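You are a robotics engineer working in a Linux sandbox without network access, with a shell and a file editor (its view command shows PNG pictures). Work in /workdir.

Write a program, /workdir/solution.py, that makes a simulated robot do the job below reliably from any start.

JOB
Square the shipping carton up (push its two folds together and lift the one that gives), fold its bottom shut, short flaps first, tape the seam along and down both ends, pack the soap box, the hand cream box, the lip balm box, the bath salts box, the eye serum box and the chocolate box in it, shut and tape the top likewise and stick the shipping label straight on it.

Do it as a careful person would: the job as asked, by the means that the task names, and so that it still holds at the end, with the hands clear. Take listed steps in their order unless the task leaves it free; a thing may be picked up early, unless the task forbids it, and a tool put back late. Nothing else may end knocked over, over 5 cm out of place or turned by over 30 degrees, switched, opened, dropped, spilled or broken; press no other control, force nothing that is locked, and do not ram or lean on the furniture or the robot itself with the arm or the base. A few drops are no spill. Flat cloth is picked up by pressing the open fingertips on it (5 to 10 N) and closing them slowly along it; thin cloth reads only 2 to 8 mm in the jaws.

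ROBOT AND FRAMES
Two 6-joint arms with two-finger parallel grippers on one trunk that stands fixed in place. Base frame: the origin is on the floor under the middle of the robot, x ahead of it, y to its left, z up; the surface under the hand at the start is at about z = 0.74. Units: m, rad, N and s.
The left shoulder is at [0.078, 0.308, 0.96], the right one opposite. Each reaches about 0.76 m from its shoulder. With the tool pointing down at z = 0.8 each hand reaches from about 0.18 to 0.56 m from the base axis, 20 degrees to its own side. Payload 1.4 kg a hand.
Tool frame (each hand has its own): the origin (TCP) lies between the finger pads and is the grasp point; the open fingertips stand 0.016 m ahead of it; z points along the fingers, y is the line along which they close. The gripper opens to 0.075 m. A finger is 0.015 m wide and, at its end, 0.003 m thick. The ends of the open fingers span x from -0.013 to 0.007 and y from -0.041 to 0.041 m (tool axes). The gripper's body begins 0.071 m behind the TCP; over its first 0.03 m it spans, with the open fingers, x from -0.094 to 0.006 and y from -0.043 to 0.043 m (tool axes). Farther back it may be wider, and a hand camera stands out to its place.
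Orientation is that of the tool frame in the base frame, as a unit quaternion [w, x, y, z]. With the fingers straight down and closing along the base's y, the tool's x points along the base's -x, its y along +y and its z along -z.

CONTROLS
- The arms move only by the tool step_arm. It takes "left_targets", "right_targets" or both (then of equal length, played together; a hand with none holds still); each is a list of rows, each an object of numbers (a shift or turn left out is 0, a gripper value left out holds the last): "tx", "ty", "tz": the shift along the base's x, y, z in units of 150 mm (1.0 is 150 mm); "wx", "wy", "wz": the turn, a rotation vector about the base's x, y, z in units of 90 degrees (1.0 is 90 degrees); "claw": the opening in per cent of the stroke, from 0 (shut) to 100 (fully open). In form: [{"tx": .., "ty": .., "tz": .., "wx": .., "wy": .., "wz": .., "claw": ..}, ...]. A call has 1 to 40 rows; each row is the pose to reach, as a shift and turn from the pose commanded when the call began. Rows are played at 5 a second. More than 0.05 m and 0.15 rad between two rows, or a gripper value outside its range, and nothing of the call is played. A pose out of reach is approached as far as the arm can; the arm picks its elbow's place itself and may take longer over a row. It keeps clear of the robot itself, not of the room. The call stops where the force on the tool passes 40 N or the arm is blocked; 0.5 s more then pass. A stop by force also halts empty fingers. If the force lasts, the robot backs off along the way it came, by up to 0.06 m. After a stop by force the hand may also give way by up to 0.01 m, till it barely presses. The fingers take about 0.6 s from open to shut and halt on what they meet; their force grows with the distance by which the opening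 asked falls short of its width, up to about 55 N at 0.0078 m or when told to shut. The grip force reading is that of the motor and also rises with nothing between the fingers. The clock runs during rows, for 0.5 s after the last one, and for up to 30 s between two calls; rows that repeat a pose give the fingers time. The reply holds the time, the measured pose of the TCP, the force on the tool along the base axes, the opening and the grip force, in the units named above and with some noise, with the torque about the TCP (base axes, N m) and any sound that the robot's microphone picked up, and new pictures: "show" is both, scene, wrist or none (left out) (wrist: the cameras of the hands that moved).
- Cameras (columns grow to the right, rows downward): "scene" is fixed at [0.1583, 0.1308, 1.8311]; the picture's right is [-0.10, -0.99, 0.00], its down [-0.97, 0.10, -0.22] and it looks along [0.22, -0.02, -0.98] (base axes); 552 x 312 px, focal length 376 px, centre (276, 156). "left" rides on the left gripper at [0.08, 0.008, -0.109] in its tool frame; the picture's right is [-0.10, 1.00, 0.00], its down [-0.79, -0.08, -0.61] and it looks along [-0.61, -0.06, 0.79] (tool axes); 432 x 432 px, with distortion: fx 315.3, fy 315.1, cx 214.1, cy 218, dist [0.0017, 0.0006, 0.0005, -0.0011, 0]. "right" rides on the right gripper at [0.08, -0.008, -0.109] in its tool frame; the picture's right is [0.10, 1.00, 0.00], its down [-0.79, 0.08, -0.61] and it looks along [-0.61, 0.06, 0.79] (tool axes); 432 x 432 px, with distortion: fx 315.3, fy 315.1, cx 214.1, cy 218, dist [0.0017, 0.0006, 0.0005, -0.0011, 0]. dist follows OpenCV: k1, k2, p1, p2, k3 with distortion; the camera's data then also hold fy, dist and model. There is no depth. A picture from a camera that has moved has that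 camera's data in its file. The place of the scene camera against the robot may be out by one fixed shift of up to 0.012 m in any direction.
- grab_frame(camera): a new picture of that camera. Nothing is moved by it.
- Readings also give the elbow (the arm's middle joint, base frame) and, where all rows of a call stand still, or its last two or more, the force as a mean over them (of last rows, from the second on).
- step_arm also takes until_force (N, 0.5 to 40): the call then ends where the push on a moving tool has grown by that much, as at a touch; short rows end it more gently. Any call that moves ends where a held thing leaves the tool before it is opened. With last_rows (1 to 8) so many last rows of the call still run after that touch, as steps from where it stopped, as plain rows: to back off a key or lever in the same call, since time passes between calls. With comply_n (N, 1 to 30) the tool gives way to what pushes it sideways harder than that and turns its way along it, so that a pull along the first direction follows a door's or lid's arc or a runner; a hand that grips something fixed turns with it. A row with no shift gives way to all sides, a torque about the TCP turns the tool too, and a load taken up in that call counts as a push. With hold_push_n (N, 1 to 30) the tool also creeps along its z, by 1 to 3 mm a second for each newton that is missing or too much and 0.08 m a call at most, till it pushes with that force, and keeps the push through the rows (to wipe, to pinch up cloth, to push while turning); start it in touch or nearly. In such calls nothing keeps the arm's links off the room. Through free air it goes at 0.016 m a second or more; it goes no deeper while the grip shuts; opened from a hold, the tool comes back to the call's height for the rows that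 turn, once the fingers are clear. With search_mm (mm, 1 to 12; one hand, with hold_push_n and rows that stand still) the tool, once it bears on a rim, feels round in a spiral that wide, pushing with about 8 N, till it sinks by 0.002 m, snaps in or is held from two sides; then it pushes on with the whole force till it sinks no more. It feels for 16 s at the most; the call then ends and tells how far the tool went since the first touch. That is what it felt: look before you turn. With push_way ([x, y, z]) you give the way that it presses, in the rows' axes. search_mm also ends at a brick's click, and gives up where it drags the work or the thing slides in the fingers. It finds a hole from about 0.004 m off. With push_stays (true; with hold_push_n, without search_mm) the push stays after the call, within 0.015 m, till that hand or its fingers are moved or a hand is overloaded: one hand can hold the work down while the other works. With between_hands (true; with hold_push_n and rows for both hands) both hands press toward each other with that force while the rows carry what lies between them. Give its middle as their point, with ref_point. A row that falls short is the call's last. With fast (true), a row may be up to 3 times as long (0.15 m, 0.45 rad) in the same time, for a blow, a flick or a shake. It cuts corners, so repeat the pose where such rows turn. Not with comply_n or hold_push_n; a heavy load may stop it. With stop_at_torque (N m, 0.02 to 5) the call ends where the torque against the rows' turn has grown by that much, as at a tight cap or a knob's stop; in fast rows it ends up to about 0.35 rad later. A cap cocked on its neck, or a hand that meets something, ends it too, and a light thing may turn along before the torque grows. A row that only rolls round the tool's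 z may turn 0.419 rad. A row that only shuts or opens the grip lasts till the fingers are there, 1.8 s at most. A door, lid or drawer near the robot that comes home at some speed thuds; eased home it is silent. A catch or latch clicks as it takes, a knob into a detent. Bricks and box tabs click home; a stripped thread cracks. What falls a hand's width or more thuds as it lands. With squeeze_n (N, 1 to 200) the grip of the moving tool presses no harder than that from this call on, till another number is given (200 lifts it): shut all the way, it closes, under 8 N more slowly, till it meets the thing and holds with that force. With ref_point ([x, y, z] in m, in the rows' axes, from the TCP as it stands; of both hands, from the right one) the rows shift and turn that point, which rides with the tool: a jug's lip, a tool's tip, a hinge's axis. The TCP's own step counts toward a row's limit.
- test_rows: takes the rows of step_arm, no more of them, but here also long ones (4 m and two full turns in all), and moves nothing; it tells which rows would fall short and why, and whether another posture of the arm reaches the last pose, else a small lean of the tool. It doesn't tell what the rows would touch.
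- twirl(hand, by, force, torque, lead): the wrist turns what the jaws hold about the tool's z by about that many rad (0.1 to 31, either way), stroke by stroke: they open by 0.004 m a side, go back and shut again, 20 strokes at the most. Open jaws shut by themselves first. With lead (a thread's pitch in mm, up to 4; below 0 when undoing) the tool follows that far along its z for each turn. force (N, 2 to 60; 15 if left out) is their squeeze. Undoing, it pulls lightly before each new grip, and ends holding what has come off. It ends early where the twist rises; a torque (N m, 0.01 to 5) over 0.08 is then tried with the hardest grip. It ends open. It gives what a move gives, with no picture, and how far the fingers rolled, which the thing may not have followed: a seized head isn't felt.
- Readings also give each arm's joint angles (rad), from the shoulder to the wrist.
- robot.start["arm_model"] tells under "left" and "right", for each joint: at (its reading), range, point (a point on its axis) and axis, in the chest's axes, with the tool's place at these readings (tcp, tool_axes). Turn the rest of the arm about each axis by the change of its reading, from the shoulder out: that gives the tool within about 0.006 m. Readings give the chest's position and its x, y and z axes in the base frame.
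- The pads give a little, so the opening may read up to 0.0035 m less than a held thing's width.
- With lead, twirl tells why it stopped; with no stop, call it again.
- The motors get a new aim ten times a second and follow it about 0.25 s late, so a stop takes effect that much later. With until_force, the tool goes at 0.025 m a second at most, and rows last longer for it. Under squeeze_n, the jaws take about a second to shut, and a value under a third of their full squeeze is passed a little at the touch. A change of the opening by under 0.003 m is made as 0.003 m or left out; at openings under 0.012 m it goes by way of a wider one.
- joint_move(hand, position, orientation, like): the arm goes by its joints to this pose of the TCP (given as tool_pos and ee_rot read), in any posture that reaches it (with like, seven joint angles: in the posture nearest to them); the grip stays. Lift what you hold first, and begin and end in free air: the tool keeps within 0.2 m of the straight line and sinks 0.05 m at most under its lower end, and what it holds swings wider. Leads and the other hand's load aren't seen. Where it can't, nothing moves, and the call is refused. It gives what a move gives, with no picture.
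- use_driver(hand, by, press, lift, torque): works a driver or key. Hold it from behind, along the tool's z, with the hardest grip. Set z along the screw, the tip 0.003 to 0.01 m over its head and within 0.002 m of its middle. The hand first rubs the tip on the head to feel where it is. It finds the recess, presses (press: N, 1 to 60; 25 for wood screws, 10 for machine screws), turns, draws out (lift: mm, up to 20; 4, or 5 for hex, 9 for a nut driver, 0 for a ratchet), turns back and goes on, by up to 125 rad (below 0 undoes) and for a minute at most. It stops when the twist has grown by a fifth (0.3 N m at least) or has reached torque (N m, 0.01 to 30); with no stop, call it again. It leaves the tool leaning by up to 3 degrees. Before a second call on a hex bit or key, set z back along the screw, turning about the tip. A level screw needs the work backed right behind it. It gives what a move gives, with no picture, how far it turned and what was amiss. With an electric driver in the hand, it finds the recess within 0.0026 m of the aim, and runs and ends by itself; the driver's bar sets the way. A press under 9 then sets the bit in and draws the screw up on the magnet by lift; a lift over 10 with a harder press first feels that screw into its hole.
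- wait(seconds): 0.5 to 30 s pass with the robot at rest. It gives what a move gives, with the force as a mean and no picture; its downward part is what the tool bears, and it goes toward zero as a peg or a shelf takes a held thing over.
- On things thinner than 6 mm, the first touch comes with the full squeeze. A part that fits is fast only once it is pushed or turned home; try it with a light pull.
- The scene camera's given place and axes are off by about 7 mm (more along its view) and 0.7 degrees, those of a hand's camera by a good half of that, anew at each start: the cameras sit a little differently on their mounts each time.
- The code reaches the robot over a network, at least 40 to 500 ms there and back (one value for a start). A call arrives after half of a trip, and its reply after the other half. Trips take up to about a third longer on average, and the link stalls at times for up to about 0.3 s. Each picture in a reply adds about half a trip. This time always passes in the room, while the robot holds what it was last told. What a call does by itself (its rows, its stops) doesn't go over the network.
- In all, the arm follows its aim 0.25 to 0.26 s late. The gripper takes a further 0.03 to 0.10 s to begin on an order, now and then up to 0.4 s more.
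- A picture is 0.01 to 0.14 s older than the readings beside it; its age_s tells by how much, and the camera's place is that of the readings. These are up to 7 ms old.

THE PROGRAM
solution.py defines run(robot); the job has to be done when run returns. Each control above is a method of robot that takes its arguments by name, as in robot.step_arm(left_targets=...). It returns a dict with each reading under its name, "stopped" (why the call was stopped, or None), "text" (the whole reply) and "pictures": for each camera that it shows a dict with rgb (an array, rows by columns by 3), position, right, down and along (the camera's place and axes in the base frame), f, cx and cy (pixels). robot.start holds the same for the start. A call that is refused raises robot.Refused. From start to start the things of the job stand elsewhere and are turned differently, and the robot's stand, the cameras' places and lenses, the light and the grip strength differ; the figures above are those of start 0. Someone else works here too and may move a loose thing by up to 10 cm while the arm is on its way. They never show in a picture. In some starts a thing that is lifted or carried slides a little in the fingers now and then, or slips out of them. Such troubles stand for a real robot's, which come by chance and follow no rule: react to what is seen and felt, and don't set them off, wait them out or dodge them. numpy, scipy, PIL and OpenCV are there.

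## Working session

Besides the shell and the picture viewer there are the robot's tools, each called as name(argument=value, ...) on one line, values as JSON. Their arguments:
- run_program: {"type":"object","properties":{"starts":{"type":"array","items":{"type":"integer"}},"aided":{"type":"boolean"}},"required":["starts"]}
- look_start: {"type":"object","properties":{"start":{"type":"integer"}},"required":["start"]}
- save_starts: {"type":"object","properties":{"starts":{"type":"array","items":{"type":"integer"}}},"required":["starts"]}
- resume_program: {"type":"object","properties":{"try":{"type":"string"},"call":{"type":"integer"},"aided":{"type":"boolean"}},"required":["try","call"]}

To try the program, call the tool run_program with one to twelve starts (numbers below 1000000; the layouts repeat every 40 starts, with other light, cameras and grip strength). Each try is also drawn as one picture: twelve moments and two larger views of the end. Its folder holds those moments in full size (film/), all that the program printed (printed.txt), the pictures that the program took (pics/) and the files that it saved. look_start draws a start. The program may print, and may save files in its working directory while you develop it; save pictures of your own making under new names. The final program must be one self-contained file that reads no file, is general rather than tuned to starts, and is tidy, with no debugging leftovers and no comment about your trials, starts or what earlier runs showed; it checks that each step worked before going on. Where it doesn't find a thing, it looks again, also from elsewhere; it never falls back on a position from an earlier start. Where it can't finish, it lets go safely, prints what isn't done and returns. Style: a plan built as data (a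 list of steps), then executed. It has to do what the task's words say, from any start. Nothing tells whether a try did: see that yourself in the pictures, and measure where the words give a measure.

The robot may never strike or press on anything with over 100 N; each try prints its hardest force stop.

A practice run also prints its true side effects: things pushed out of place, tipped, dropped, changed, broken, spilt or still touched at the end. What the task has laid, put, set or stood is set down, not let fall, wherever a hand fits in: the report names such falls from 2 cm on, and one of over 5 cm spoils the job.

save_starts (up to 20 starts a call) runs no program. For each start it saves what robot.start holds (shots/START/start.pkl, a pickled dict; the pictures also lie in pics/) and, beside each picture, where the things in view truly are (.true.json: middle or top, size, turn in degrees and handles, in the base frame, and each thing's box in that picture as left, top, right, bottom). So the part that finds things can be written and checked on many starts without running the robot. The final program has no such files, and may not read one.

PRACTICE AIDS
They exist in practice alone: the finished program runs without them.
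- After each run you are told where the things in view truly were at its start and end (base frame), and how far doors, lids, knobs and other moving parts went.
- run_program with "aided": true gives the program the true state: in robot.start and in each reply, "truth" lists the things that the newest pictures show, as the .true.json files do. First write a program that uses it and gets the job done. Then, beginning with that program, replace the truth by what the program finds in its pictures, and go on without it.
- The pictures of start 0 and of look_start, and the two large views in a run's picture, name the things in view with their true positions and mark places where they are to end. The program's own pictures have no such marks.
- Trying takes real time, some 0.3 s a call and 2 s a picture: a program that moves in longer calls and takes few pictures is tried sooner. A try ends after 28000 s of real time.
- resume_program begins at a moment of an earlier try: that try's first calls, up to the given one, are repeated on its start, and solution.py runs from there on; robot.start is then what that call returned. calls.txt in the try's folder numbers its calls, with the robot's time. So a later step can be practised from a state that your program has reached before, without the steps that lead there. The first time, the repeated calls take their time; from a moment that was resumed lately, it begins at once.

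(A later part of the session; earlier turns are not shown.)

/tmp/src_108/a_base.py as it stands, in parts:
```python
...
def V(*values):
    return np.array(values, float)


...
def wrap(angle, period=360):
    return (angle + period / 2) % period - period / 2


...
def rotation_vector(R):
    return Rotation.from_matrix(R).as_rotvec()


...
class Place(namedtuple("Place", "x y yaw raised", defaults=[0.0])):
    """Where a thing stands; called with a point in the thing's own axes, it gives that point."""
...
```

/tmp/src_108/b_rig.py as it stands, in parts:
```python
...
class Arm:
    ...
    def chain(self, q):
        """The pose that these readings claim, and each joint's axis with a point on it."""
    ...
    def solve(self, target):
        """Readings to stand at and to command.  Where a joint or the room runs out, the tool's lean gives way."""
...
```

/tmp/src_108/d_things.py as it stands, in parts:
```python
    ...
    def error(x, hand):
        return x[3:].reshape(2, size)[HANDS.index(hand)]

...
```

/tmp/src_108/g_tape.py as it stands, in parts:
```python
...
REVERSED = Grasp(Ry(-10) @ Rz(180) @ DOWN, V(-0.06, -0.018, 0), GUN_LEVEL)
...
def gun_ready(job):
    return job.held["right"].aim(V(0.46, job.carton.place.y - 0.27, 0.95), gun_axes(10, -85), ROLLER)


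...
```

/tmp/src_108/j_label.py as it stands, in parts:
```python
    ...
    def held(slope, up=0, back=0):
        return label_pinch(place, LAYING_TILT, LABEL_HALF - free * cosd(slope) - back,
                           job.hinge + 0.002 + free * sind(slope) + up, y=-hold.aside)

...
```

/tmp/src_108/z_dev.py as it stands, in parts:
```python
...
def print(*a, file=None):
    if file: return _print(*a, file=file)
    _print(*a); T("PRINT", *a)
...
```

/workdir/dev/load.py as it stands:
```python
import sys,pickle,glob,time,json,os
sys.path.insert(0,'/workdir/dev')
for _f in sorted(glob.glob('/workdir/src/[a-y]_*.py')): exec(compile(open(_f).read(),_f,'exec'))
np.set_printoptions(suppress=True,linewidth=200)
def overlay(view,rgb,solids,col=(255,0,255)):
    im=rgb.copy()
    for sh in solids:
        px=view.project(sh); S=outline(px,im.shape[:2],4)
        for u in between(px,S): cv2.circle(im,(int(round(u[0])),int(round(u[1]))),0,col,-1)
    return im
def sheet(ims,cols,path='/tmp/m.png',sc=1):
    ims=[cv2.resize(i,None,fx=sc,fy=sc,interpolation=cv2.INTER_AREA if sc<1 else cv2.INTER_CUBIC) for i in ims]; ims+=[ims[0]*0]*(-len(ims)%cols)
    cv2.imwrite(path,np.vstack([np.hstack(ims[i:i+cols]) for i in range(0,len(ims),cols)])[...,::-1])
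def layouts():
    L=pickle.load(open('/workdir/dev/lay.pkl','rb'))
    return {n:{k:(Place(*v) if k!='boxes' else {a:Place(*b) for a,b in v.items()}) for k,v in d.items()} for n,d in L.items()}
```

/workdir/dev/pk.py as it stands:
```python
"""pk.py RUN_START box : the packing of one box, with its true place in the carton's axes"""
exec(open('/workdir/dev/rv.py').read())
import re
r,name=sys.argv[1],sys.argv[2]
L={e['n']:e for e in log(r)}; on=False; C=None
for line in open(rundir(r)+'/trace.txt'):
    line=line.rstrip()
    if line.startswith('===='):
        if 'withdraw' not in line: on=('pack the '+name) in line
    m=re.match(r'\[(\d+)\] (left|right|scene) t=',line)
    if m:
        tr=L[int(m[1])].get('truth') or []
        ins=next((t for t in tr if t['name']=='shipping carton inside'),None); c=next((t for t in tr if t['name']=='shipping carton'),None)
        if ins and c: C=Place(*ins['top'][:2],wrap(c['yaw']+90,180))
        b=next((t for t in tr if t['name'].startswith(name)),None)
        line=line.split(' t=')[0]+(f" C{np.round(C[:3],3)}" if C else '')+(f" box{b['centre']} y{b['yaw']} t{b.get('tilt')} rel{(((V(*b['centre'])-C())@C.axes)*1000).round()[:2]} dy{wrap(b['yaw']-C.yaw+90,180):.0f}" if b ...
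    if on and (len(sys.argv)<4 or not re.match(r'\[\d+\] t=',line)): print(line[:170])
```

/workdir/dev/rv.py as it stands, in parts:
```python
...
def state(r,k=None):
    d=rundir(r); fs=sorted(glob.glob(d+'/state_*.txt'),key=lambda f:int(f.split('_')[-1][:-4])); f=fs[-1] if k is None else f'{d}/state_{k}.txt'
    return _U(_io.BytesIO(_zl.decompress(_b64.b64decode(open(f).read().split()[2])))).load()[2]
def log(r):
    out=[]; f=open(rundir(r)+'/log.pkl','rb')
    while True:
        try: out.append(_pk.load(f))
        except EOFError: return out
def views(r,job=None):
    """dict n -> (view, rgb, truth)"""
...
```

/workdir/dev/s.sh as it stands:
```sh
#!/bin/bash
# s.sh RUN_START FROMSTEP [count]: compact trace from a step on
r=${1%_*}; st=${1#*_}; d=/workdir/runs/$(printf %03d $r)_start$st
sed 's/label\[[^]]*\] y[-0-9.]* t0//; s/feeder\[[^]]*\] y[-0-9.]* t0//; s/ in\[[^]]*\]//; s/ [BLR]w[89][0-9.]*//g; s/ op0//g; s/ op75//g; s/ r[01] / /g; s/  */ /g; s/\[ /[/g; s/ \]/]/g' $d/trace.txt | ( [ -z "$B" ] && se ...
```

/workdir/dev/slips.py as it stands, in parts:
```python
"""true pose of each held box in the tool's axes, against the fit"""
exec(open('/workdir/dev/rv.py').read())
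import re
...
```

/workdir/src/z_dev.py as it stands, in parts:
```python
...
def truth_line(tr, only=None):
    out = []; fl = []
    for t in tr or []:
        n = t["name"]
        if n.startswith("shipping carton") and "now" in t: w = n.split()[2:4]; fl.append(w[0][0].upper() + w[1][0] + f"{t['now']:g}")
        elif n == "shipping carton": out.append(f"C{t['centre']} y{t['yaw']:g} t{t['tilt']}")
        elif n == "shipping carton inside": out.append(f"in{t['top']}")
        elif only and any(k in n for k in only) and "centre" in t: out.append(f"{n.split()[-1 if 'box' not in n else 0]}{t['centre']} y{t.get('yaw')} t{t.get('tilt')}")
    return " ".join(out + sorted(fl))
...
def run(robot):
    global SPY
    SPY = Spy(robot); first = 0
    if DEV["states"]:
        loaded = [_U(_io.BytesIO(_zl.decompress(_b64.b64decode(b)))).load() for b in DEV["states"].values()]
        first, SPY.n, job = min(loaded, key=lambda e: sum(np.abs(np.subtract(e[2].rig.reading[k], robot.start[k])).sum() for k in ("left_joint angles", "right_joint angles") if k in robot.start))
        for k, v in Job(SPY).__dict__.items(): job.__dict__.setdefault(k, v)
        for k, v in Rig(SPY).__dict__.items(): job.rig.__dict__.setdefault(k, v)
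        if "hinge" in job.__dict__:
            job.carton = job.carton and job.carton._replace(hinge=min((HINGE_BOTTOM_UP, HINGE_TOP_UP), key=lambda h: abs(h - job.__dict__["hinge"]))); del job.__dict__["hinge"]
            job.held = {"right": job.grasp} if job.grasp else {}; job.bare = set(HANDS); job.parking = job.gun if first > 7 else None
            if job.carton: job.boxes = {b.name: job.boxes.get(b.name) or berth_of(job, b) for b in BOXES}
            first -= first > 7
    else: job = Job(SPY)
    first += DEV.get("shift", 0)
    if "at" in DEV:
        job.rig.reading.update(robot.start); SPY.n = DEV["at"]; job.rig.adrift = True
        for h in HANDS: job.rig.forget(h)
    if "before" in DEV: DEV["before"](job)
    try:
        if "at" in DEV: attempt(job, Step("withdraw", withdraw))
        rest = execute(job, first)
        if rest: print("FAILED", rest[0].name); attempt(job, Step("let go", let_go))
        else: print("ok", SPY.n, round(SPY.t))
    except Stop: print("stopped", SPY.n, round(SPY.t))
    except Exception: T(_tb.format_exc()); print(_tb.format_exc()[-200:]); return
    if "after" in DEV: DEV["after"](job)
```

```bash
cd /workdir && sed -n '139,143p' runs/109_start184/calls.txt | cut -c1-250; cat > /tmp/a.py <<'E'
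exec(open('/workdir/dev/rv.py').read())
L={e['n']:e for e in log('109_184')}
print(L[142]['text'][:1200])
for r in ('109_184','109_186','109_182','109_174','109_156','108_133'):
    job=state(r,10); job.held['right']=REVERSED
    a=job.rig.arms['right']; q,c=a.solve(gun_ready(job)); print(r,np.round(q,2),np.round(c,2),np.degrees(a.error[:6]).round(1))
E
python3 /tmp/a.py; cat > /tmp/b.py <<'E'
exec(open('/workdir/dev/rv.py').read())
import collections
for d in sorted(glob.glob('/workdir/runs/10[89]_*')):
    r=d.split('/')[-1].replace('start','')
    Ls=[e for e in log(r) if 'right_joint angles' in e]
    q=np.array([e['right_joint angles'] for e in Ls]); m=q[:,3]>1.8
    print(r, q[m,4].min().round(2), q[:,4].min().round(2), sum('blocked' in (e.get('stopped') or '') for e in Ls), end=' | ')
E
python3 /tmp/b.py
```

```text
139 360.8 s step_arm
140 362.3 s wait
141 364.8 s step_arm
142 369.7 s step_arm
143 373.9 s step_arm
t: 369.7
left_tool_pos: [0.18, 0.2265, 1.0674]
left_ee_rot: [0.163, 0.27, 0.948, -0.05]
left_contact_force: [0.8, 0.5, -1.1]
left_torque: [-0.01, 0.02, -0.03]
left_opening: 0.0749
left_grip_force: 0.0
left_joint angles: [0.539, -0.55, 0.0, 1.85, 1.499, 1.559, -0.012]
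left_elbow: [-0.0411, 0.3609, 1.1849]
right_tool_pos: [0.4644, -0.1936, 1.1692]
right_ee_rot: [0.657, -0.043, 0.746, 0.094]
right_contact_force: [0.5, -0.4, -3.8]
right_torque: [0.06, -0.07, 0.01]
right_opening: 0.0218
right_grip_force: 52.1
right_joint angles: [0.278, -0.328, 0.0, 2.016, 0.002, 1.646, 0.093]
right_elbow: [-0.0029, -0.3179, 1.21]
left joints allow a turn about the tool's z of: [1.222, -1.222]
right joints allow a turn about the tool's z of: [1.92, -2.094]
chest position: [0.0001, 0.0001, 0.9599]
chest axes: [[1.0, 0.0, -0.0001], [0.0, 1.0, 0.0], [0.0001, 0.0, 1.0]]
stops so far: 2
stopped in row 19 (right hand): the arm was blocked; the commanded pose is now the measured one
109_184 [ 0.18 -0.39  2.05  0.    1.54  0.08] [ 0.18 -0.41  2.03 -0.1   1.55  0.07] [ 0.4 -0.1  0.1  5.   1.3  0.3]
109_186 [ 0.13 -0.31  2.03  0.05  1.51  0.09] [ 0.13 -0.33  2.01 -0.05  1.51  0.09] [ 0.3  0.6 -0.1 -1.4  0.7 -0.5]
109_182 [ 0.15 -0.31  2.02  0.06  1.54  0.11] [ 0.15 -0.33  1.99 -0.04  1.54  0.1 ] [-0.3 -0.2 -0.7 -0.2 -0.8 -1.8]
109_174 [ 0.13 -0.35  2.05  0.02  1.53  0.1 ] [ 0.13 -0.37  2.02 -0.07  1.53  0.1 ] [-0.2  0.3 -0.6  1.9 -1.4 -1.2]
109_156 [ 0.08 -0.31  2.02  0.06  1.42  0.04] [ 0.08 -0.33  1.99 -0.03  1.42  0.04] [ 0.6 -0.3 -0.  -1.2  3.1  1.6]
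108_133 [ 0.   -0.39  2.06  0.02  1.4   0.11] [ 0.   -0.41  2.04 -0.08  1.4   0.1 ] [ 0.   0.7  0.3  2.7 -0.6 -3.2]
108_127 -1.24 -1.24 0 | 108_130 1.36 1.34 0 | 108_133 -1.31 -1.31 0 | 108_139 -0.09 -0.09 0 | 108_141 -1.26 -1.26 0 | 108_145 -1.34 -1.34 0 | 108_148 -1.29 -1.29 0 | 108_149 -1.43 -1.43 0 | 108_150 -1.3 -1.3 0 | 108_151 -1.32 -1.32 0 | 108_152 -1.32 -1.32 0 | 108_153 -1.38 -1.38 0 | 109_154 -1.32 -1.32 0 | 109_155 -1.06 -1.06 0 | 109_156 -1.42 -1.42 1 | 109_158 -1.44 -1.44 0 | 109_159 -1.44 -1.44 0 | 109_161 -1.32 -1.32 0 | 109_166 -1.44 -1.44 0 | 109_174 -1.35 -1.35 2 | 109_177 -1.42 -1.42 0 | 109_182 -1.25 -1.25 0 | 109_184 -1.46 -1.46 18 | 109_186 -1.31 -1.31 1 | 
```

```bash
cd /workdir; grep -h "blocked" runs/*/trace.txt | grep "t=" | cut -c1-200 | awk 'NR%6==0' | head -30
```

```text
[57] t=178 | l [ 0.465 -0.008  0.936] e[30  1 17] r9 F[2 0 1] op0 | r [ 0.328 -0.021  0.894] e[-6  2  2] r1 F[ 0 -0 -0] op0 stopped in row 13 (left hand): the arm was blocked (hand on something outsid
[315] t=703 | l [0.47  0.055 0.897] e[30 -1 13] r8 F[-3  3  3] op0 | r [0.325 0.036 0.804] e[ -5 -11 -16] r4 F[-0 -0 -0] op0 stopped in row 9 (left hand): the arm was blocked; the commanded pose is no
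[320] t=815 | l [0.382 0.275 0.924] e[ -2   4 -11] r1 F[-3  0 -2] op31 GIVE13 stopped in row 14 (left hand): the arm was blocked; the commanded pose is now the measured one
[196] t=515 | r [ 0.43  -0.18   0.921] e[-30  -5 -29] r7 F[-0 -0 -4] op22 stopped in row 19 (right hand): the arm was blocked; the commanded pose is now the measured one
[670] t=1598 | l [0.385 0.382 0.867] e[-2 -2 -5] r1 F[-4 -0 -1] op31 GIVE4 stopped in row 11 (left hand): the arm was blocked; the commanded pose is now the measured one
[986] t=2394 | l [0.175 0.214 1.074] e[ 0  0 -1] r1 F[1 1 0] op75 | r [ 0.464 -0.196  0.946] e[ 4 -0 -4] r1 F[ 0 -1 -3] op22 stopped in row 20 (right hand): the arm was blocked; the commanded pose is 
```

```bash
cd /workdir && cat > /tmp/a.py <<'E'
exec(open('/workdir/dev/rv.py').read())
for r in ('109_184','109_186','109_182','109_174','109_156','108_133'):
    job=state(r,10); job.held['right']=REVERSED
    a=job.rig.arms['right']; q,c=a.solve(gun_ready(job)); p0,R0=a.chain(q)[:2]; p1,R1=a.chain(c)[:2]
    print(r,(p1-p0).round(4),np.linalg.norm(p1-p0).round(4),np.linalg.norm(rotation_vector(R1@R0.T)).round(3))
E
python3 /tmp/a.py; grep -nE "blocked|gun_ready" runs/109_start184/trace.txt | grep "t=" | sed 's/stopped in/\n   /' | cut -c1-170 | cut -d';' -f1 | head -40; grep -B3 -A1 "^\[320\] t" runs/109_start156/trace.txt | cut -c1-200
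```

```text
109_184 [ 0.0001 -0.0002  0.0438] 0.0438 0.144
109_186 [0.0038 0.0004 0.0439] 0.0441 0.146
109_182 [0.0038 0.0004 0.0439] 0.0441 0.146
109_174 [0.0023 0.0002 0.0439] 0.044 0.145
109_156 [0.004  0.0003 0.0436] 0.0438 0.146
108_133 [0.0011 0.0001 0.043 ] 0.043 0.144
191:[139] t=361 | r [ 0.433 -0.16   0.916] e[-27  -9 -34] r7 F[ 1  0 -3] op22 
    row 6 (right hand): the arm was blocked
196:[142] t=370 | l [0.175 0.214 1.074] e[1 0 0] r0 F[ 1  0 -1] op75 | r [ 0.465 -0.15   0.944] e[ 5  1 -6] r1 F[ 0 -0 -4] op22 
    row 19 (right hand): the arm was blocked
217:[155] t=402 | r [0.348 0.245 0.898] e[-5  0 -9] r1 F[ 0 -0 -2] op22 
    row 2 (right hand): the arm was blocked
280:[196] t=515 | r [ 0.43  -0.18   0.921] e[-30  -5 -29] r7 F[-0 -0 -4] op22 
    row 19 (right hand): the arm was blocked
285:[199] t=524 | l [0.175 0.213 1.074] e[ 0 -0  0] r1 F[-0  1  0] op75 | r [ 0.463 -0.175  0.945] e[ 3  1 -5] r1 F[ 1  0 -4] op22 
    row 20 (right hand): the arm was blocked
295:[206] t=550 | r [ 0.43  -0.179  0.919] e[-30  -4 -31] r7 F[-0  0 -3] op22 
    row 22 (right hand): the arm was blocked
300:[209] t=559 | l [0.175 0.213 1.074] e[ 0 -0 -1] r1 F[-1  1  0] op75 | r [ 0.463 -0.174  0.945] e[ 3  1 -5] r1 F[ 1  0 -3] op22 
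    row 20 (right hand): the arm was blocked
360:[248] t=685 | r [0.391 0.225 0.91 ] e[ -7  -8 -19] r3 F[-0 -2 -1] op22 
    row 15 (right hand): the arm was blocked
365:[251] t=694 | l [0.175 0.214 1.076] e[0 0 1] r1 F[-0  1  0] op75 | r [ 0.44  -0.163  0.93 ] e[-20   2 -20] r6 F[ 1 -0 -3] op22 
    row 19 (right hand): the arm was blocked
1309:[670] t=1598 | l [0.385 0.382 0.867] e[-2 -2 -5] r1 F[-4 -0 -1] op31 GIVE4 
    row 11 (left hand): the arm was blocked
1583:[871] t=2063 | r [ 0.429 -0.173  0.919] e[-31  -7 -31] r7 F[ 1  0 -4] op22 
    row 24 (right hand): the arm was blocked
1588:[874] t=2070 | l [0.176 0.214 1.073] e[ 2  0 -1] r1 F[-0 -1  1] op75 | r [ 0.465 -0.167  0.944] e[ 5  0 -6] r1 F[-0  0 -3] op22 
    row 14 (right hand): the arm was blocked
1598:[881] t=2098 | r [ 0.429 -0.172  0.917] e[-31  -5 -33] r7 F[-1  0 -4] op22 
    row 24 (right hand): the arm was blocked
1603:[884] t=2105 | l [0.175 0.213 1.074] e[ 1 -0  0] r0 F[-0  1  1] op75 | r [ 0.463 -0.165  0.941] e[ 3  2 -9] r1 F[-0  0 -3] op22 
    row 14 (right hand): the arm was blocked
1749:[983] t=2386 | r [ 0.431 -0.199  0.921] e[-29  -3 -29] r7 F[-0  0 -4] op22 
    row 24 (right hand): the arm was blocked
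1754:[986] t=2394 | l [0.175 0.214 1.074] e[ 0  0 -1] r1 F[1 1 0] op75 | r [ 0.464 -0.196  0.946] e[ 4 -0 -4] r1 F[ 0 -1 -3] op22 
    row 20 (right hand): the arm was blocked
1764:[993] t=2422 | r [ 0.431 -0.198  0.919] e[-29  -2 -31] r7 F[-0  0 -4] op22 
    row 24 (right hand): the arm was blocked
1769:[996] t=2430 | l [0.175 0.214 1.071] e[ 1  1 -3] r1 F[ 1 -1  0] op75 | r [ 0.463 -0.195  0.944] e[ 3  1 -6] r1 F[ 0  0 -3] op22 
    row 20 (right hand): the arm was blocked
[318] t=809 | l [0.512 0.382 0.765] e[-0  1 -1] r0 F[-1  0  1] op31 
[319] t=811 | l [0.51  0.383 0.78 ] e[ -2   1 -15] r1 F[ 5  1 -1] op31 
[320] NOTE ['stopped in row 14 (left hand): the arm was blocked; the commanded pose is now the measured one']
[320] t=815 | l [0.382 0.275 0.924] e[ -2   4 -11] r1 F[-3  0 -2] op31 GIVE13 stopped in row 14 (left hand): the arm was blocked; the commanded pose is now the measured one
PRINT pack the eye serum box: the move was stopped: stopped in row 14 (left hand): the arm was blocked; the commanded pose is now the measured one
```

```bash
cd /workdir && cat src/i_pack.py; python3 dev/pk.py 109_155 "chocolate" | cut -c1-150; python3 dev/pk.py 109_155 "lip" x | cut -c1-150 | tail -4
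```

```text
# ---------------------------------------------------------------- packing

# Where each box goes: how far across and along the carton, and how high above its floor.  The ends take one layer only,
# since the short flaps dip in there.  The hand is nearly as long as the carton, hence the grasp's tilt and offset.
Berth = namedtuple("Berth", "across along level tilt offset play crosswise", defaults=[0.012, False])
BERTHS = {"soap box": Berth(0.032, 0.047, 0, 0, -0.014), "hand cream box": Berth(0.038, -0.051, 0, 8, 0.026),
          "lip balm box": Berth(0.044, -0.001, 0.03, 4, 0, 0.008), "bath salts box": Berth(-0.033, -0.045, 0, 8, 0.02),
          "eye serum box": Berth(-0.033, 0.05, 0, 0, -0.016), "chocolate box": Berth(-0.021, 0, 0.032, 0, 0.02, 0.012, True)}
FLOOR = 2 * CARD_THICKNESS
HAND_OUTLINE = np.array([(x, side * y, z) for x, y, z in ((-0.094, 0.05, -0.08), (-0.045, 0.055, -0.1), (0.006, 0.05, -0.1),
                                                          (0.06, 0.02, -0.12), (0.11, 0.02, -0.135)) for side in (1, -1)])
SPREAD_CARTON = block((-0.08, -0.178, 0), (0.08, 0.178, 0))


def box_grasp(tilt, offset):
    return Grasp(Ry(-tilt) @ DOWN, V(-offset, 0, 0.025), TABLE)


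def packing_grasp(box):
    return box_grasp(*BERTHS[box.name][3:5])


def reaches(job, target):
    return job.rig.arms["left"].margin(target) > 0.03 and np.allclose(clear_of_shelf(target).R, target.R)


def grasp_for(job, box, place):
    """The grasp for packing if the arm reaches the box so, else the most upright one that it can take."""
    grasps = [packing_grasp(box)] + [box_grasp(tilt, np.clip(tilt / 60, -0.3, 0.25) * box.length)
                                     for tilt in sorted(range(-39, 49, 3), key=abs)]
    return next((grasp for grasp in grasps if all(reaches(job, grasp.lying(place, up)) for up in (0, 0.02))), grasps[-1])


def hand_room(job, grasp, place):
    """How far the hand that takes a box at this place is from the carton with its flaps spread."""
    target, carton = grasp.lying(place), job.carton.place if job.hinge == HINGE_TOP_UP else job.spot._replace(yaw=10)
    return gap(HAND_OUTLINE @ target.R.T + target.position, carton.carry(SPREAD_CARTON))


def free_place(job, box, held):
    """Where the box can lie within easy reach: on the known part of the table, or else on a box that is packed later."""
    rest = [other for other in BOXES if other != box]
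    solids = [job.boxes[other.name].carry(box_solid(other)) for other in rest]
    solids += [] if job.carton else [job.flat.carry(block((-0.124, -FOLD - 0.04, 0), (0.124, FOLD + 0.04, 0.01)))]
    rim = np.array([(x * (box.length / 2 + 0.005), y * (box.width / 2 + 0.02), 0) for x in (-1, -0.5, 0, 0.5, 1) for y in (-1, 0, 1)])
    wanted, (x0, x1, y1) = packing_grasp(box), job.bench

    def merit(place):
        if not reaches(job, held.lying(place)):
            return -9
        rooms = [hand_room(job, grasp, place) - 0.01 for grasp in (held, wanted)]
        rooms += [gap(place.carry(rim), solid) for solid in solids if not place.raised or solid[:, 2].max() > place.raised + 0.011]
        return (min(*rooms, 5 * min(rooms), 0.015) + 0.015 * reaches(job, wanted.lying(place, 0.04)) - 0.012 * bool(place.raised)
                - 0.02 * place.distance(Place(0.4, 0.38, 0)) - 0.00005 * abs(place.yaw))

    grid = itertools.product(np.arange(x0, x1, 0.015), np.arange(y1, 0.26, -0.015), (-20, 0, 20))
    tops = [job.boxes[other.name]._replace(raised=other.height) for other in rest
            if BOXES.index(other) > BOXES.index(box) and not job.boxes[other.name].raised]
    return max([Place(*place) for place in grid] + tops, key=merit)


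def is_inside(job, place):
    return job.hinge == HINGE_TOP_UP and place.distance(job.carton.place) < 0.1


def sees_box(job, box, views, region, levels):
    """Find the box in these views: flat at one of these levels, or else on its side or its end at the lowest."""
    side, end = box._replace(width=box.height, height=box.width), Box(box.name, box.width, box.height, box.length, box.colour)
    fits = []
    for shape, level in [(box, level) for level in levels] + [(side, min(levels)), (end, min(levels))]:
        fit = find_box(views, shape, region, level)
        if found(fit, 35) and (level == min(levels) or any(other.distance(Place(*fit.x)) < 0.065 and other.raised < level
                                                          for name, other in job.boxes.items() if name != box.name)):
            fits.append((fit.share + 0.1 * (not fits), shape, Place(*fit.x[:2], wrap(fit.x[2], 180), level)))
            if fits[0][0] > 1:
                break
    if fits:
        _, job.shapes[box.name], job.boxes[box.name] = max(fits)
    return bool(fits)


def sees_box_inside(job, box):
    """Find the carton, then look into it from above and find the box."""
    look_at_carton(job)
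    job.rig.swing(right=job.rig.home("right"))
    views = []
    for x, y, roll in ((-0.09, 0, 45), (-0.04, 0.04, 60)):
        views += look(job.rig, left=(job.carton.place(x, y, 1.14), job.carton.place(z=0.8), roll))
        levels = sorted({FLOOR + level for level in (0, BERTHS[box.name].level or 0.03)}, reverse=BERTHS[box.name].level > 0)
        if sees_box(job, box, views, around(job.carton.place, 0.11), levels):
            return is_inside(job, job.boxes[box.name])
    return False


def look_at_box(job, box):
    """Find the box anew; if it lies outside the carton, end with the open fingers over it."""
    rig = job.rig
    for chances in range(3, -1, -1):
        old = job.boxes[box.name]
        if not is_inside(job, old):
            rig.swing(left=backed(grasp_for(job, box, old).lying(old, 0.03), 0.12, STROKE))
            if sees_box(job, box, [rig.view("left")], around(old, 0.12), sorted({old.raised, 0}, reverse=True)):
                new = job.boxes[box.name]
                if not chances or new.distance(old) < 0.01 and abs(new.yaw - old.yaw) < 10:
                    return
                continue
        if job.hinge == HINGE_TOP_UP and sees_box_inside(job, box):
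            return
        if not any(sees_box(job, box, views["left"][-3:], BOX_REGION, (0, 0.03)) for views in survey(job, ["left"])):
            break
    raise Trouble(f"the {box.name} is not to be seen")


def topple(job, box):
    """Draw a fingertip over the top of a box that stands on its side or its end, so that it falls flat where there is room."""
    place, shape = job.boxes[box.name], job.shapes[box.name]
    inside, half = is_inside(job, place), shape.width / 2
    others = [job.boxes[other.name].carry(box_solid(other)) for other in BOXES if other != box]
    others += [] if inside else [(job.carton.place if job.carton else job.flat).carry(SPREAD_CARTON)]

    def room(way):
        landing = place.carry(block((-shape.length / 2, way * half, 0), (shape.length / 2, way * (half + shape.height), 0)))
        middle = job.carton.place if inside else Place(0.44, 0.38, 0)
        return min(0.01, *(gap(landing, other) for other in others)) - (0.5 if inside else 0.1) * math.dist(landing.mean(0), middle())

    def tipped(angle, force, up=0):
        top = V(0, way * half, TABLE + place.raised + up) + Rx(-way * angle) @ V(0, -way * 0.007, shape.height)
        return aim(place(*top), slant("left", 0, 15, 0), -force * UP, claw=0)

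    way = max((1, -1), key=room)
    job.rig.swing(left=tipped(0, 0, 0.17 - shape.height))
    job.rig.go("left", tipped(0, 0, 0.012), step=0.02)
    job.rig.settle(left=tipped(0, 0, 0.012))
    job.rig.go("left", tipped(0, 0), tipped(0, 2.5), tipped(20, 2), tipped(45, 1), tipped(55, 0, 0.02), step=0.005)
    job.rig.go("left", tipped(55, 0, 0.15), step=0.025)


def find_flat_box(job, box):
    for _ in range(3):
        look_at_box(job, box)
        if job.shapes[box.name] == box:
            return
        topple(job, box)
    raise Trouble(f"the {box.name} does not lie flat")


def holds_box(rig, box):
    return abs(rig.opening("left") + 0.0015 - box.width) < 0.005


def check_hold(rig, box):
    if not holds_box(rig, box):
        raise Trouble(f"the {box.name} slipped out")


def close_on_box(job, box, grasp, target, opening):
    rig = job.rig
    rig.move({"left": backed(target, 0.04, opening), "step": 0.02}, {"left": target}, step=0.008)
    rig.settle(left=target)
    rig.grip("left", 0, squeeze_n=25)
    if not holds_box(rig, box):
        rig.grip("left", opening, squeeze_n=200)
        raise Trouble(f"the {box.name} is not between the fingers")
    job.held["left"] = grasp


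def pick_box(job, box):
    place = job.boxes[box.name]
    grasp = grasp_for(job, box, place)
    close_on_box(job, box, grasp, grasp.lying(place), box.width + 0.02)
    job.rig.go("left", grasp.lying(place, 0.03))


def set_down(job, box, target, gape):
    rig, above = job.rig, target.shifted(0.012 * UP)
    rig.go("left", above)
    rig.settle(left=above)
    check_hold(rig, box)
    rig.go("left", rig.aims["left"].shifted(-0.016 * UP), step=0.005)
    rig.grip("left", box.width + gape, squeeze_n=200)
    del job.held["left"]


def put_aside(job, box):
    """Lay the box that is held at a free place."""
    rig, grasp = job.rig, job.held["left"]
    place = free_place(job, box, grasp)
    rise = max(TABLE + 0.075 + max(other.raised for other in (place, *job.boxes.values())) - rig.point("left")[2], 0)
    lifted = rig.aims["left"].shifted(rise * UP)
    rig.go("left", lifted, grasp.lying(place, lifted.position[2] - grasp.lying(place).position[2]), step=0.025)
    set_down(job, box, grasp.lying(place), 0.016)
    job.boxes[box.name] = place
    rig.go("left", backed(rig.aims["left"], 0.06), step=0.02)


def crowding(job):
    """The boxes that could not be picked up once the carton stands at its spot."""
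    return [box for box in BOXES if hand_room(job, grasp_for(job, box, job.boxes[box.name]), job.boxes[box.name]) < 0.004]


def clear_spot(job):
    for box in crowding(job):
        if "left" not in job.held:
            find_flat_box(job, box)
            pick_box(job, box)
        put_aside(job, box)


def berth_of(job, box):
    berth, carton = BERTHS[box.name], job.carton.place
    return Place(*carton(berth.across, berth.along)[:2], carton.yaw - 90 * (not berth.crosswise), FLOOR + berth.level)


def in_berth(job, box):
    """Whether the box lies where it belongs; it may lie less exactly where setting it right has not worked."""
    place, berth, leeway = job.boxes[box.name], berth_of(job, box), max(1, 0.4 + 0.3 * job.failures)
    across, along, _ = (place() - berth()) @ job.carton.place.axes
    return job.shapes[box.name] == box and max(abs(across) / 0.012, abs(along) / BERTHS[box.name].play,
                                               abs(wrap(place.yaw - berth.yaw, 180)) / 12) < leeway


def way_in(job, box, grasp, place, taking=False):
    """Aims that lead from over the carton to the box at this place in it.

    The fingers slant towards the wall, since they are thick at the root.  They set a box down on its inner edge,
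    and take one with their tips evenly about its top.
    """
    carton, crosswise = job.carton.place, BERTHS[box.name].crosswise
    across, along, _ = (place() - carton()) @ carton.axes
    lean = 0 if crosswise else 13 * np.clip(across / 0.02, -1, 1)
    pivot = V(0, 0, box.height) if taking else V(0, -np.sign(lean) * box.width / 2, 0)
    shaft = Place(*carton(across * crosswise, 0.2 * along)[:2], place.yaw)
    return [grasp.lying(shaft, up) for up in (0.165, place.raised + 0.095)] + [
        grasp.aim(place(*pivot) + (TABLE + up) * UP, place.axes @ Rx(lean), pivot, weight=0) for up in (0.045, 0)]


def fetch(job, box):
    """Take the box as its berth needs, by way of a free place if it lies out of reach for that, and hold it over the carton."""
    rig, grasp, place, berth = job.rig, packing_grasp(box), job.boxes[box.name], berth_of(job, box)
    if is_inside(job, place):
        over, *further, target = way_in(job, box, grasp, place._replace(yaw=berth.yaw + wrap(place.yaw - berth.yaw, 180)), True)
        rig.swing(left=over._replace(claw=box.width + 0.014))
        rig.go("left", *further, step=0.015)
        close_on_box(job, box, grasp, target, box.width + 0.014)
        rig.go("left", *further[::-1], over, step=0.015)
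        return
    pick_box(job, box)
    if not np.allclose(job.held["left"].axes, grasp.axes):
        put_aside(job, box)
        find_flat_box(job, box)
        pick_box(job, box)
    rig.go("left", grasp.lying(job.boxes[box.name]._replace(raised=0.165)),
           grasp.lying(Place(*job.carton.place(0, 0.2)[:2], mix(berth.yaw, 0, 0.3), 0.17)), step=0.025)


def pack(job, box):
    rig = job.rig
    rig.swing(right=rig.home("right"))
    if "left" in job.held:
        put_aside(job, box)
    find_flat_box(job, box)
    if in_berth(job, box):
        return
    fetch(job, box)
    place = berth_of(job, box)
    over, *further, target = way_in(job, box, job.held["left"], place)
    rig.go("left", over, step=0.025)
    check_hold(rig, box)
    job.boxes[box.name] = place
    rig.go("left", *further, step=0.015)
    set_down(job, box, target, 0.007)
    rig.move({"left": backed(target, 0.04)}, {"left": further[0], "step": 0.02}, {"left": over, "step": 0.025})


def is_packed(job, box):
    return sees_box_inside(job, box) and in_berth(job, box)


==== 20 pack the chocolate box
[343] t=980 | r [ 0.181 -0.227  1.063] e[-0  0 -0] r1 F[-0  0 -0] op74
[344] t=985 | l [0.519 0.468 0.919] e[-0 -3  5] r5 F[3 1 0] op75 GIVE5
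[345] left C[ 0.407  0.079 12.   ] box[0.539, 0.461, 0.751] y-112.0 t90 rel[209. 346.] dy-34
    fit [  0.54    0.464 -22.1  ] share 1.00 n 83
[346] t=989 | l [0.533 0.47  0.77 ] e[0 3 5] r0 F[ 5  3 -1] op75 GIVE4
[347] t=990 | l [0.534 0.465 0.765] e[1 1 4] r0 F[2 0 1] op75
[348] t=992 | l [0.533 0.466 0.764] e[ 2 -0  3] r0 F[ 5  0 -2] op75
[349] t=994 | l [0.532 0.465 0.761] e[ 0 -1  0] r0 F[ 0 -0  0] op53
[350] t=996 | l [0.528 0.466 0.787] e[-4 -1 -8] r1 F[ 0 -1 -2] op53
[351] t=1000 | l [0.391 0.383 0.873] e[-1  3 -3] r1 F[ 4  0 -1] op53 GIVE4
[352] t=1003 | l [0.391 0.381 0.778] e[-0  1  1] r0 F[ 0 -0  1] op53
[353] t=1004 | l [0.392 0.38  0.777] e[0 2 1] r0 F[-0  0  0] op53
[354] t=1006 | l [0.392 0.38  0.761] e[-0  1  1] r0 F[-1 -0  1] op53
[355] t=1007 | l [0.39 0.38 0.76] e[-2  1  0] r0 F[-2 -0  0] op70
[356] t=1009 | l [0.384 0.378 0.816] e[-1 -0 -4] r1 F[-2 -0 -1] op70
[357] t=1012 | l [0.379 0.38  0.911] e[-1 -0 -4] r0 F[ 1  1 -1] op75
[358] left C[ 0.407  0.079 12.   ] box[0.398, 0.379, 0.751] y-90.0 t90 rel[ 54. 295.] dy-12
    fit [0.398 0.381 0.188] share 1.00 n 79
[359] t=1016 | l [0.379 0.381 0.767] e[1 0 2] r0 F[1 0 0] op75
[360] t=1017 | l [0.377 0.381 0.765] e[1 0 2] r0 F[-0 -0  1] op75
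[361] t=1020 | l [0.377 0.381 0.764] e[0 0 1] r0 F[ 0 -0  1] op53
[362] t=1021 | l [0.374 0.38  0.79 ] e[-3 -1 -5] r1 F[ 0  1 -1] op53
[363] t=1025 | l [0.347 0.276 0.933] e[ 1  1 -2] r0 F[ 3 -0  0] op53
[364] t=1027 | l [0.367 0.075 0.929] e[-0  1 -1] r0 F[-2  1 -2] op53
[365] t=1030 | l [0.386 0.078 0.825] e[-1  0  1] r0 F[ 1  0 -0] op53
[366] t=1031 | l [0.388 0.078 0.793] e[1 1 2] r0 F[-0  0 -0] op53
[367] t=1033 | l [0.387 0.078 0.79 ] e[0 1 1] r0 F[ 0 -0 -0] op53
[368] t=1034 | l [0.387 0.077 0.776] e[0 0 4] r0 F[-1  0  3] op53
[369] t=1036 | l [0.387 0.077 0.776] e[0 0 4] r0 F[-1  1  0] op61
[370] t=1039 | l [0.366 0.075 0.926] e[-1  1 -4] r1 F[-0  1 -1] op61
[371] t=1044 | l [0.267 0.196 1.036] e[ 0 -1 -0] r0 F[ 1 -1  2] op75 | r [ 0.257 -0.041  1.028] e[-1 -2  1] r1 F[ 0 -1  0] op74
[372] left C[ 0.407  0.079 12.   ] box[0.39, 0.082, 0.79] y-78.0 t90 rel[-16.   6.] dy0
[373] right C[ 0.407  0.079 12.   ] box[0.39, 0.082, 0.79] y-78.0 t90 rel[-16.   6.] dy0
    fit [  0.407   0.083  12.142  -0.069 -60.929 -64.476  -1.23   -3.122] share 0.92 n 233
[374] t=1050 | r [ 0.181 -0.227  1.063] e[ 0  1 -1] r1 F[0 1 0] op74
[375] t=1056 | l [0.382 0.094 1.02 ] e[-1  1  0] r0 F[-4  2 -3] op75
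[376] left C[ 0.407  0.079 12.   ] box[0.39, 0.082, 0.79] y-78.0 t90 rel[-16.   6.] dy0
    fit [ 0.39   0.081 12.579] share 0.88 n 58
    fit [ 0.388  0.081 12.373] share 1.00 n 68
    fit [  0.456   0.089 -84.32 ] share 0.57 n 23
    fit [ 0.445  0.092 95.994] share 0.49 n 18
    fit [  0.44    0.094 -74.411] share 0.26 n 8
    fit [  0.44    0.094 -74.21 ] share 0.30 n 7
```

```bash
cd /workdir && cat > /tmp/a.py <<'E'
exec(open('/workdir/dev/rv.py').read())
import re
for d in sorted(glob.glob('/workdir/runs/10[489]_*')):
    r=d.split('/')[-1].replace('start','')
    lines=open(d+'/trace.txt').read().split('\n')
    try: k=next(i for i,l in enumerate(lines) if l.startswith('==== 21'))
    except StopIteration: continue
    L={e['n']:e for e in log(r)}
    n0=max(int(m[1]) for l in lines[:k] for m in [re.match(r'\[(\d+)\] left t=',l)] if m)
    rel={}
    for n in sorted(L):
        if n>n0: break
        tr=L[n].get('truth') or []
        ins=next((t for t in tr if t['name']=='shipping carton inside'),None); c=next((t for t in tr if t['name']=='shipping carton'),None)
        if ins and c: C=Place(*ins['top'][:2],wrap(c['yaw']+90,180))
        for t in tr:
            if t['name'].startswith(('choc','lip')) and n>n0-8: rel[t['name'][:3]]=(((V(*t['centre'])-C())@C.axes)*1000).round()[:2]
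    zs=[]
    for l in lines[k+1:k+8]:
        m=re.findall(r'[lr] \[ *([-\d.]+) +([-\d.]+) +([-\d.]+) *\] e',l)
        if len(m)==2: zs.append((float(m[0][2]),float(m[1][2])))
    fl=next((re.findall(r'[LR]t[\d.]+',l) for l in lines[k+1:k+12] if ' left t=' in l),None)
    print(r,rel.get('cho'),rel.get('lip'),min(zs,key=sum),fl)
E
python3 /tmp/a.py
```

```text
104_124 [-15.   1.] [39. -0.] (0.8, 0.802) ['Lt81.7', 'Rt81.7']
104_125 [-16.  -8.] [ 42. -11.] (0.8, 0.816) ['Lt68.8', 'Rt81.7']
104_128 [-19.  -1.] [42.  1.] (0.803, 0.802) ['Lt81.7', 'Rt81.7']
104_132 [-18.   0.] [38. -3.] (0.803, 0.801) ['Lt81.7', 'Rt81.7']
104_135 [-18.  -7.] [39. -8.] (0.798, 0.803) ['Lt81.7', 'Rt81.7']
104_138 [-11.  -0.] [42.  1.] (0.802, 0.8) ['Lt81.7', 'Rt81.7']
104_143 [-20.  -6.] [39. -4.] (0.801, 0.804) ['Lt81.7', 'Rt81.7']
108_127 [-15.   5.] [46.  4.] (0.801, 0.801) ['Lt81.7', 'Rt81.7']
108_133 [-16.   2.] [46.  5.] (0.801, 0.801) ['Lt81.7', 'Rt81.7']
108_141 [-16.   3.] [47.  2.] (0.803, 0.803) ['Lt81.7', 'Rt81.7']
108_145 [-23.   2.] [46.  4.] (0.8, 0.799) ['Lt81.7', 'Rt81.7']
108_148 [-18.   8.] [41. -0.] (0.8, 0.802) ['Lt81.7', 'Rt81.6']
108_149 [-18.   1.] [42.  2.] (0.802, 0.803) ['Lt81.7', 'Rt81.7']
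108_150 [-18.   6.] [44.  8.] (0.802, 0.801) ['Lt81.7', 'Rt81.7']
108_151 [-16.   5.] [45. 10.] (0.802, 0.801) ['Lt81.7', 'Rt81.7']
108_152 [-17.   3.] [48.  6.] (0.803, 0.8) ['Lt81.7', 'Rt81.7']
108_153 [-16.   7.] [45.  5.] (0.801, 0.801) ['Lt81.7', 'Rt81.7']
109_154 [-16.   3.] [47.  1.] (0.8, 0.8) ['Lt81.7', 'Rt81.7']
109_155 [-16.   6.] [47.  5.] (0.813, 0.801) ['Lt81.7', 'Rt69.9']
109_156 [-15.   9.] [51.  6.] (0.803, 0.802) ['Lt81.6', 'Rt81.7']
109_158 [-15.   2.] [44.  2.] (0.801, 0.8) ['Lt84.9', 'Rt81.7']
109_159 [-15.   4.] [47.  5.] (0.801, 0.8) ['Lt81.7', 'Rt81.7']
109_161 [-20.   2.] [44.  2.] (0.8, 0.802) ['Lt81.7', 'Rt81.7']
109_166 [-19.   0.] [49.  1.] (0.801, 0.8) ['Lt81.7', 'Rt81.7']
109_174 [-17.   5.] [44. -0.] (0.8, 0.8) ['Lt81.7', 'Rt81.7']
109_177 [-14.  -1.] [45.  2.] (0.8, 0.801) ['Lt81.7', 'Rt81.7']
109_182 [-16.   7.] [43.  4.] (0.8, 0.802) ['Lt81.7', 'Rt81.4']
109_184 [-14.  10.] [45.  9.] (0.8, 0.8) ['Lt81.7', 'Rt81.7']
109_186 [-17.   7.] [46.  6.] (0.802, 0.8) ['Lt81.7', 'Rt81.7']
```

```bash
cd /workdir && cat > /tmp/a.py <<'E'
exec(open('/workdir/dev/rv.py').read())
vs=views('109_155')
for n in (376,383):
    print(n,[(t['name'][:5],t['centre'],t['yaw'],t.get('tilt')) for t in vs[n].truth if 'box' in t['name']])
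L=log('109_155')
last={}
for e in L:
    for t in e.get('truth') or []:
        if 'box' in t['name']: last[t['name']]=(e['n'],t['centre'],t['yaw'],t.get('tilt'))
print(last)
im=np.hstack([vs[n].rgb for n in (376,383,384)]); cv2.imwrite('/tmp/m.png',im[...,::-1])
E
python3 /tmp/a.py; dev/s.sh 109_155 21 60 14 | grep -E "e\[.* (7|8|9|1[0-9])\] F" | head
```

```text
376 [('soap ', [0.428, 0.137, 0.761], -167.0, 90), ('hand ', [0.447, 0.051, 0.762], -168.0, 86), ('lip b', [0.452, 0.094, 0.788], -169.0, 89), ('bath ', [0.389, 0.032, 0.763], -168.0, 88), ('eye s', [0.372, 0.121, 0.763], -168.0, 91), ('choco', [0.39, 0.082, 0.79], -78.0, 90)]
383 [('soap ', [0.425, 0.142, 0.761], -167.0, 90), ('hand ', [0.444, 0.056, 0.762], -168.0, 86), ('lip b', [0.449, 0.099, 0.788], -169.0, 89), ('bath ', [0.387, 0.038, 0.763], -168.0, 90), ('eye s', [0.369, 0.126, 0.763], -168.0, 90), ('choco', [0.387, 0.088, 0.79], -78.0, 90)]
{'hand cream box': (482, [0.445, 0.056, 0.762], -168.0, 86), 'lip balm box': (482, [0.45, 0.099, 0.788], -169.0, 89), 'bath salts box': (482, [0.387, 0.038, 0.763], -168.0, 90), 'eye serum box': (482, [0.37, 0.126, 0.763], -168.0, 90), 'chocolate box': (482, [0.387, 0.088, 0.79], -78.0, 90), 'soap box': (482, [0.426, 0.142, 0.761], -168.0, 90)}
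```

View /tmp/m.png

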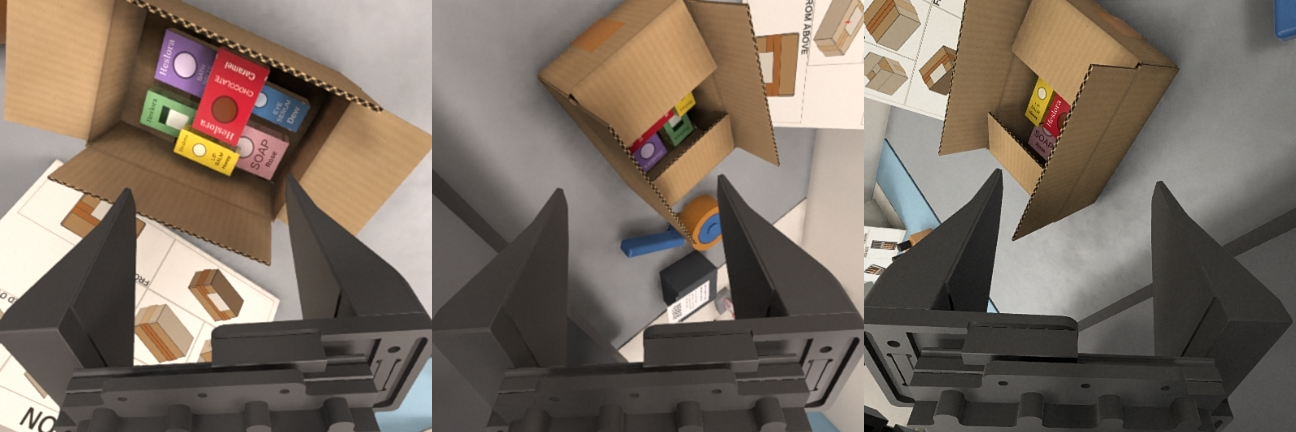

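```bash
cd /workdir && cat > /tmp/a.py <<'E'
exec(open('/workdir/dev/rv.py').read())
for r,ns in (('109_155',(372,376,383,384,389,402,482)),):
  L={e['n']:e for e in log(r)}
  for n in ns:
    tr=L[n].get('truth') or []
    print(n,[(t['name'][16:] or 'C',t.get('centre') or t.get('top'),t.get('now',t.get('yaw'))) for t in tr if 'carton' in t['name'] and ('wall' in t['name'] or 'inside' in t['name'] or t['name']=='shipping carton')], [(t['centre'],t['size'] if 'size' in t else 0) for t in tr if t['name'].startswith('lip')])
E
python3 /tmp/a.py; grep -E "^\[(379|39[0-9]|40[0-9]|41[0-9])\] t" runs/109_start155/trace.txt | grep "0.81[0-9]\]" | cut -c1-170
```

```text
372 [('C', [0.332, 0.062, 0.79], 102.0), ('inside', [0.407, 0.079, 0.748], 102.0), ('right wall', [0.383, 0.185, 0.79], 92.4), ('left wall', [0.432, -0.034, 0.79], 92.4)] [([0.452, 0.094, 0.788], [0.03, 0.024, 0.072])]
376 [('C', [0.332, 0.062, 0.79], 102.0), ('inside', [0.407, 0.079, 0.748], 102.0), ('right wall', [0.383, 0.185, 0.79], 92.4), ('back wall', [0.483, 0.089, 0.79], 87.6), ('left wall', [0.432, -0.034, 0.79], 92.4)] [([0.452, 0.094, 0.788], [0.03, 0.024, 0.072])]
383 [('C', [0.329, 0.068, 0.79], 102.0), ('inside', [0.404, 0.084, 0.748], 102.0), ('right wall', [0.381, 0.19, 0.79], 92.3), ('left wall', [0.428, -0.028, 0.79], 92.3)] [([0.449, 0.099, 0.788], [0.03, 0.024, 0.072])]
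384 [('C', [0.329, 0.068, 0.79], 102.0), ('inside', [0.404, 0.084, 0.748], 102.0), ('right wall', [0.381, 0.19, 0.79], 92.3), ('left wall', [0.428, -0.028, 0.79], 92.3)] [([0.449, 0.099, 0.788], [0.03, 0.024, 0.072])]
389 [('C', [0.329, 0.068, 0.79], 102.0), ('inside', [0.404, 0.084, 0.748], 102.0), ('right wall', [0.381, 0.19, 0.79], 92.3), ('left wall', [0.428, -0.028, 0.79], 92.3)] [([0.449, 0.099, 0.788], [0.03, 0.024, 0.072])]
402 [('C', [0.329, 0.068, 0.79], 102.0), ('inside', [0.404, 0.084, 0.748], 102.0), ('right wall', [0.381, 0.19, 0.79], 92.3)] [([0.45, 0.099, 0.788], [0.03, 0.024, 0.072])]
482 [('C', [0.329, 0.068, 0.79], 102.0), ('inside', [0.404, 0.084, 0.748], 102.0), ('right wall', [0.381, 0.19, 0.79], 92.3)] [([0.45, 0.099, 0.788], [0.03, 0.024, 0.072])]
[379] t=1069 | l [0.387 0.148 0.813] e[-6 -1  7] r1 F[-3 -2 10] op0 | r [0.417 0.007 0.801] e[-5 -9 -5] r2 F[-3  2  4] op0 
[394] t=1121 | l [0.384 0.15  0.814] e[-8  0  7] r2 F[-2 -1 11] op0 | r [0.414 0.005 0.803] e[ -7 -12  -4] r3 F[-3  2  3] op0 
[409] t=1171 | l [0.383 0.151 0.815] e[-8  0  8] r2 F[-3 -0  9] op0 | r [0.414 0.004 0.803] e[ -7 -14  -3] r3 F[-0  3  4] op0 
```

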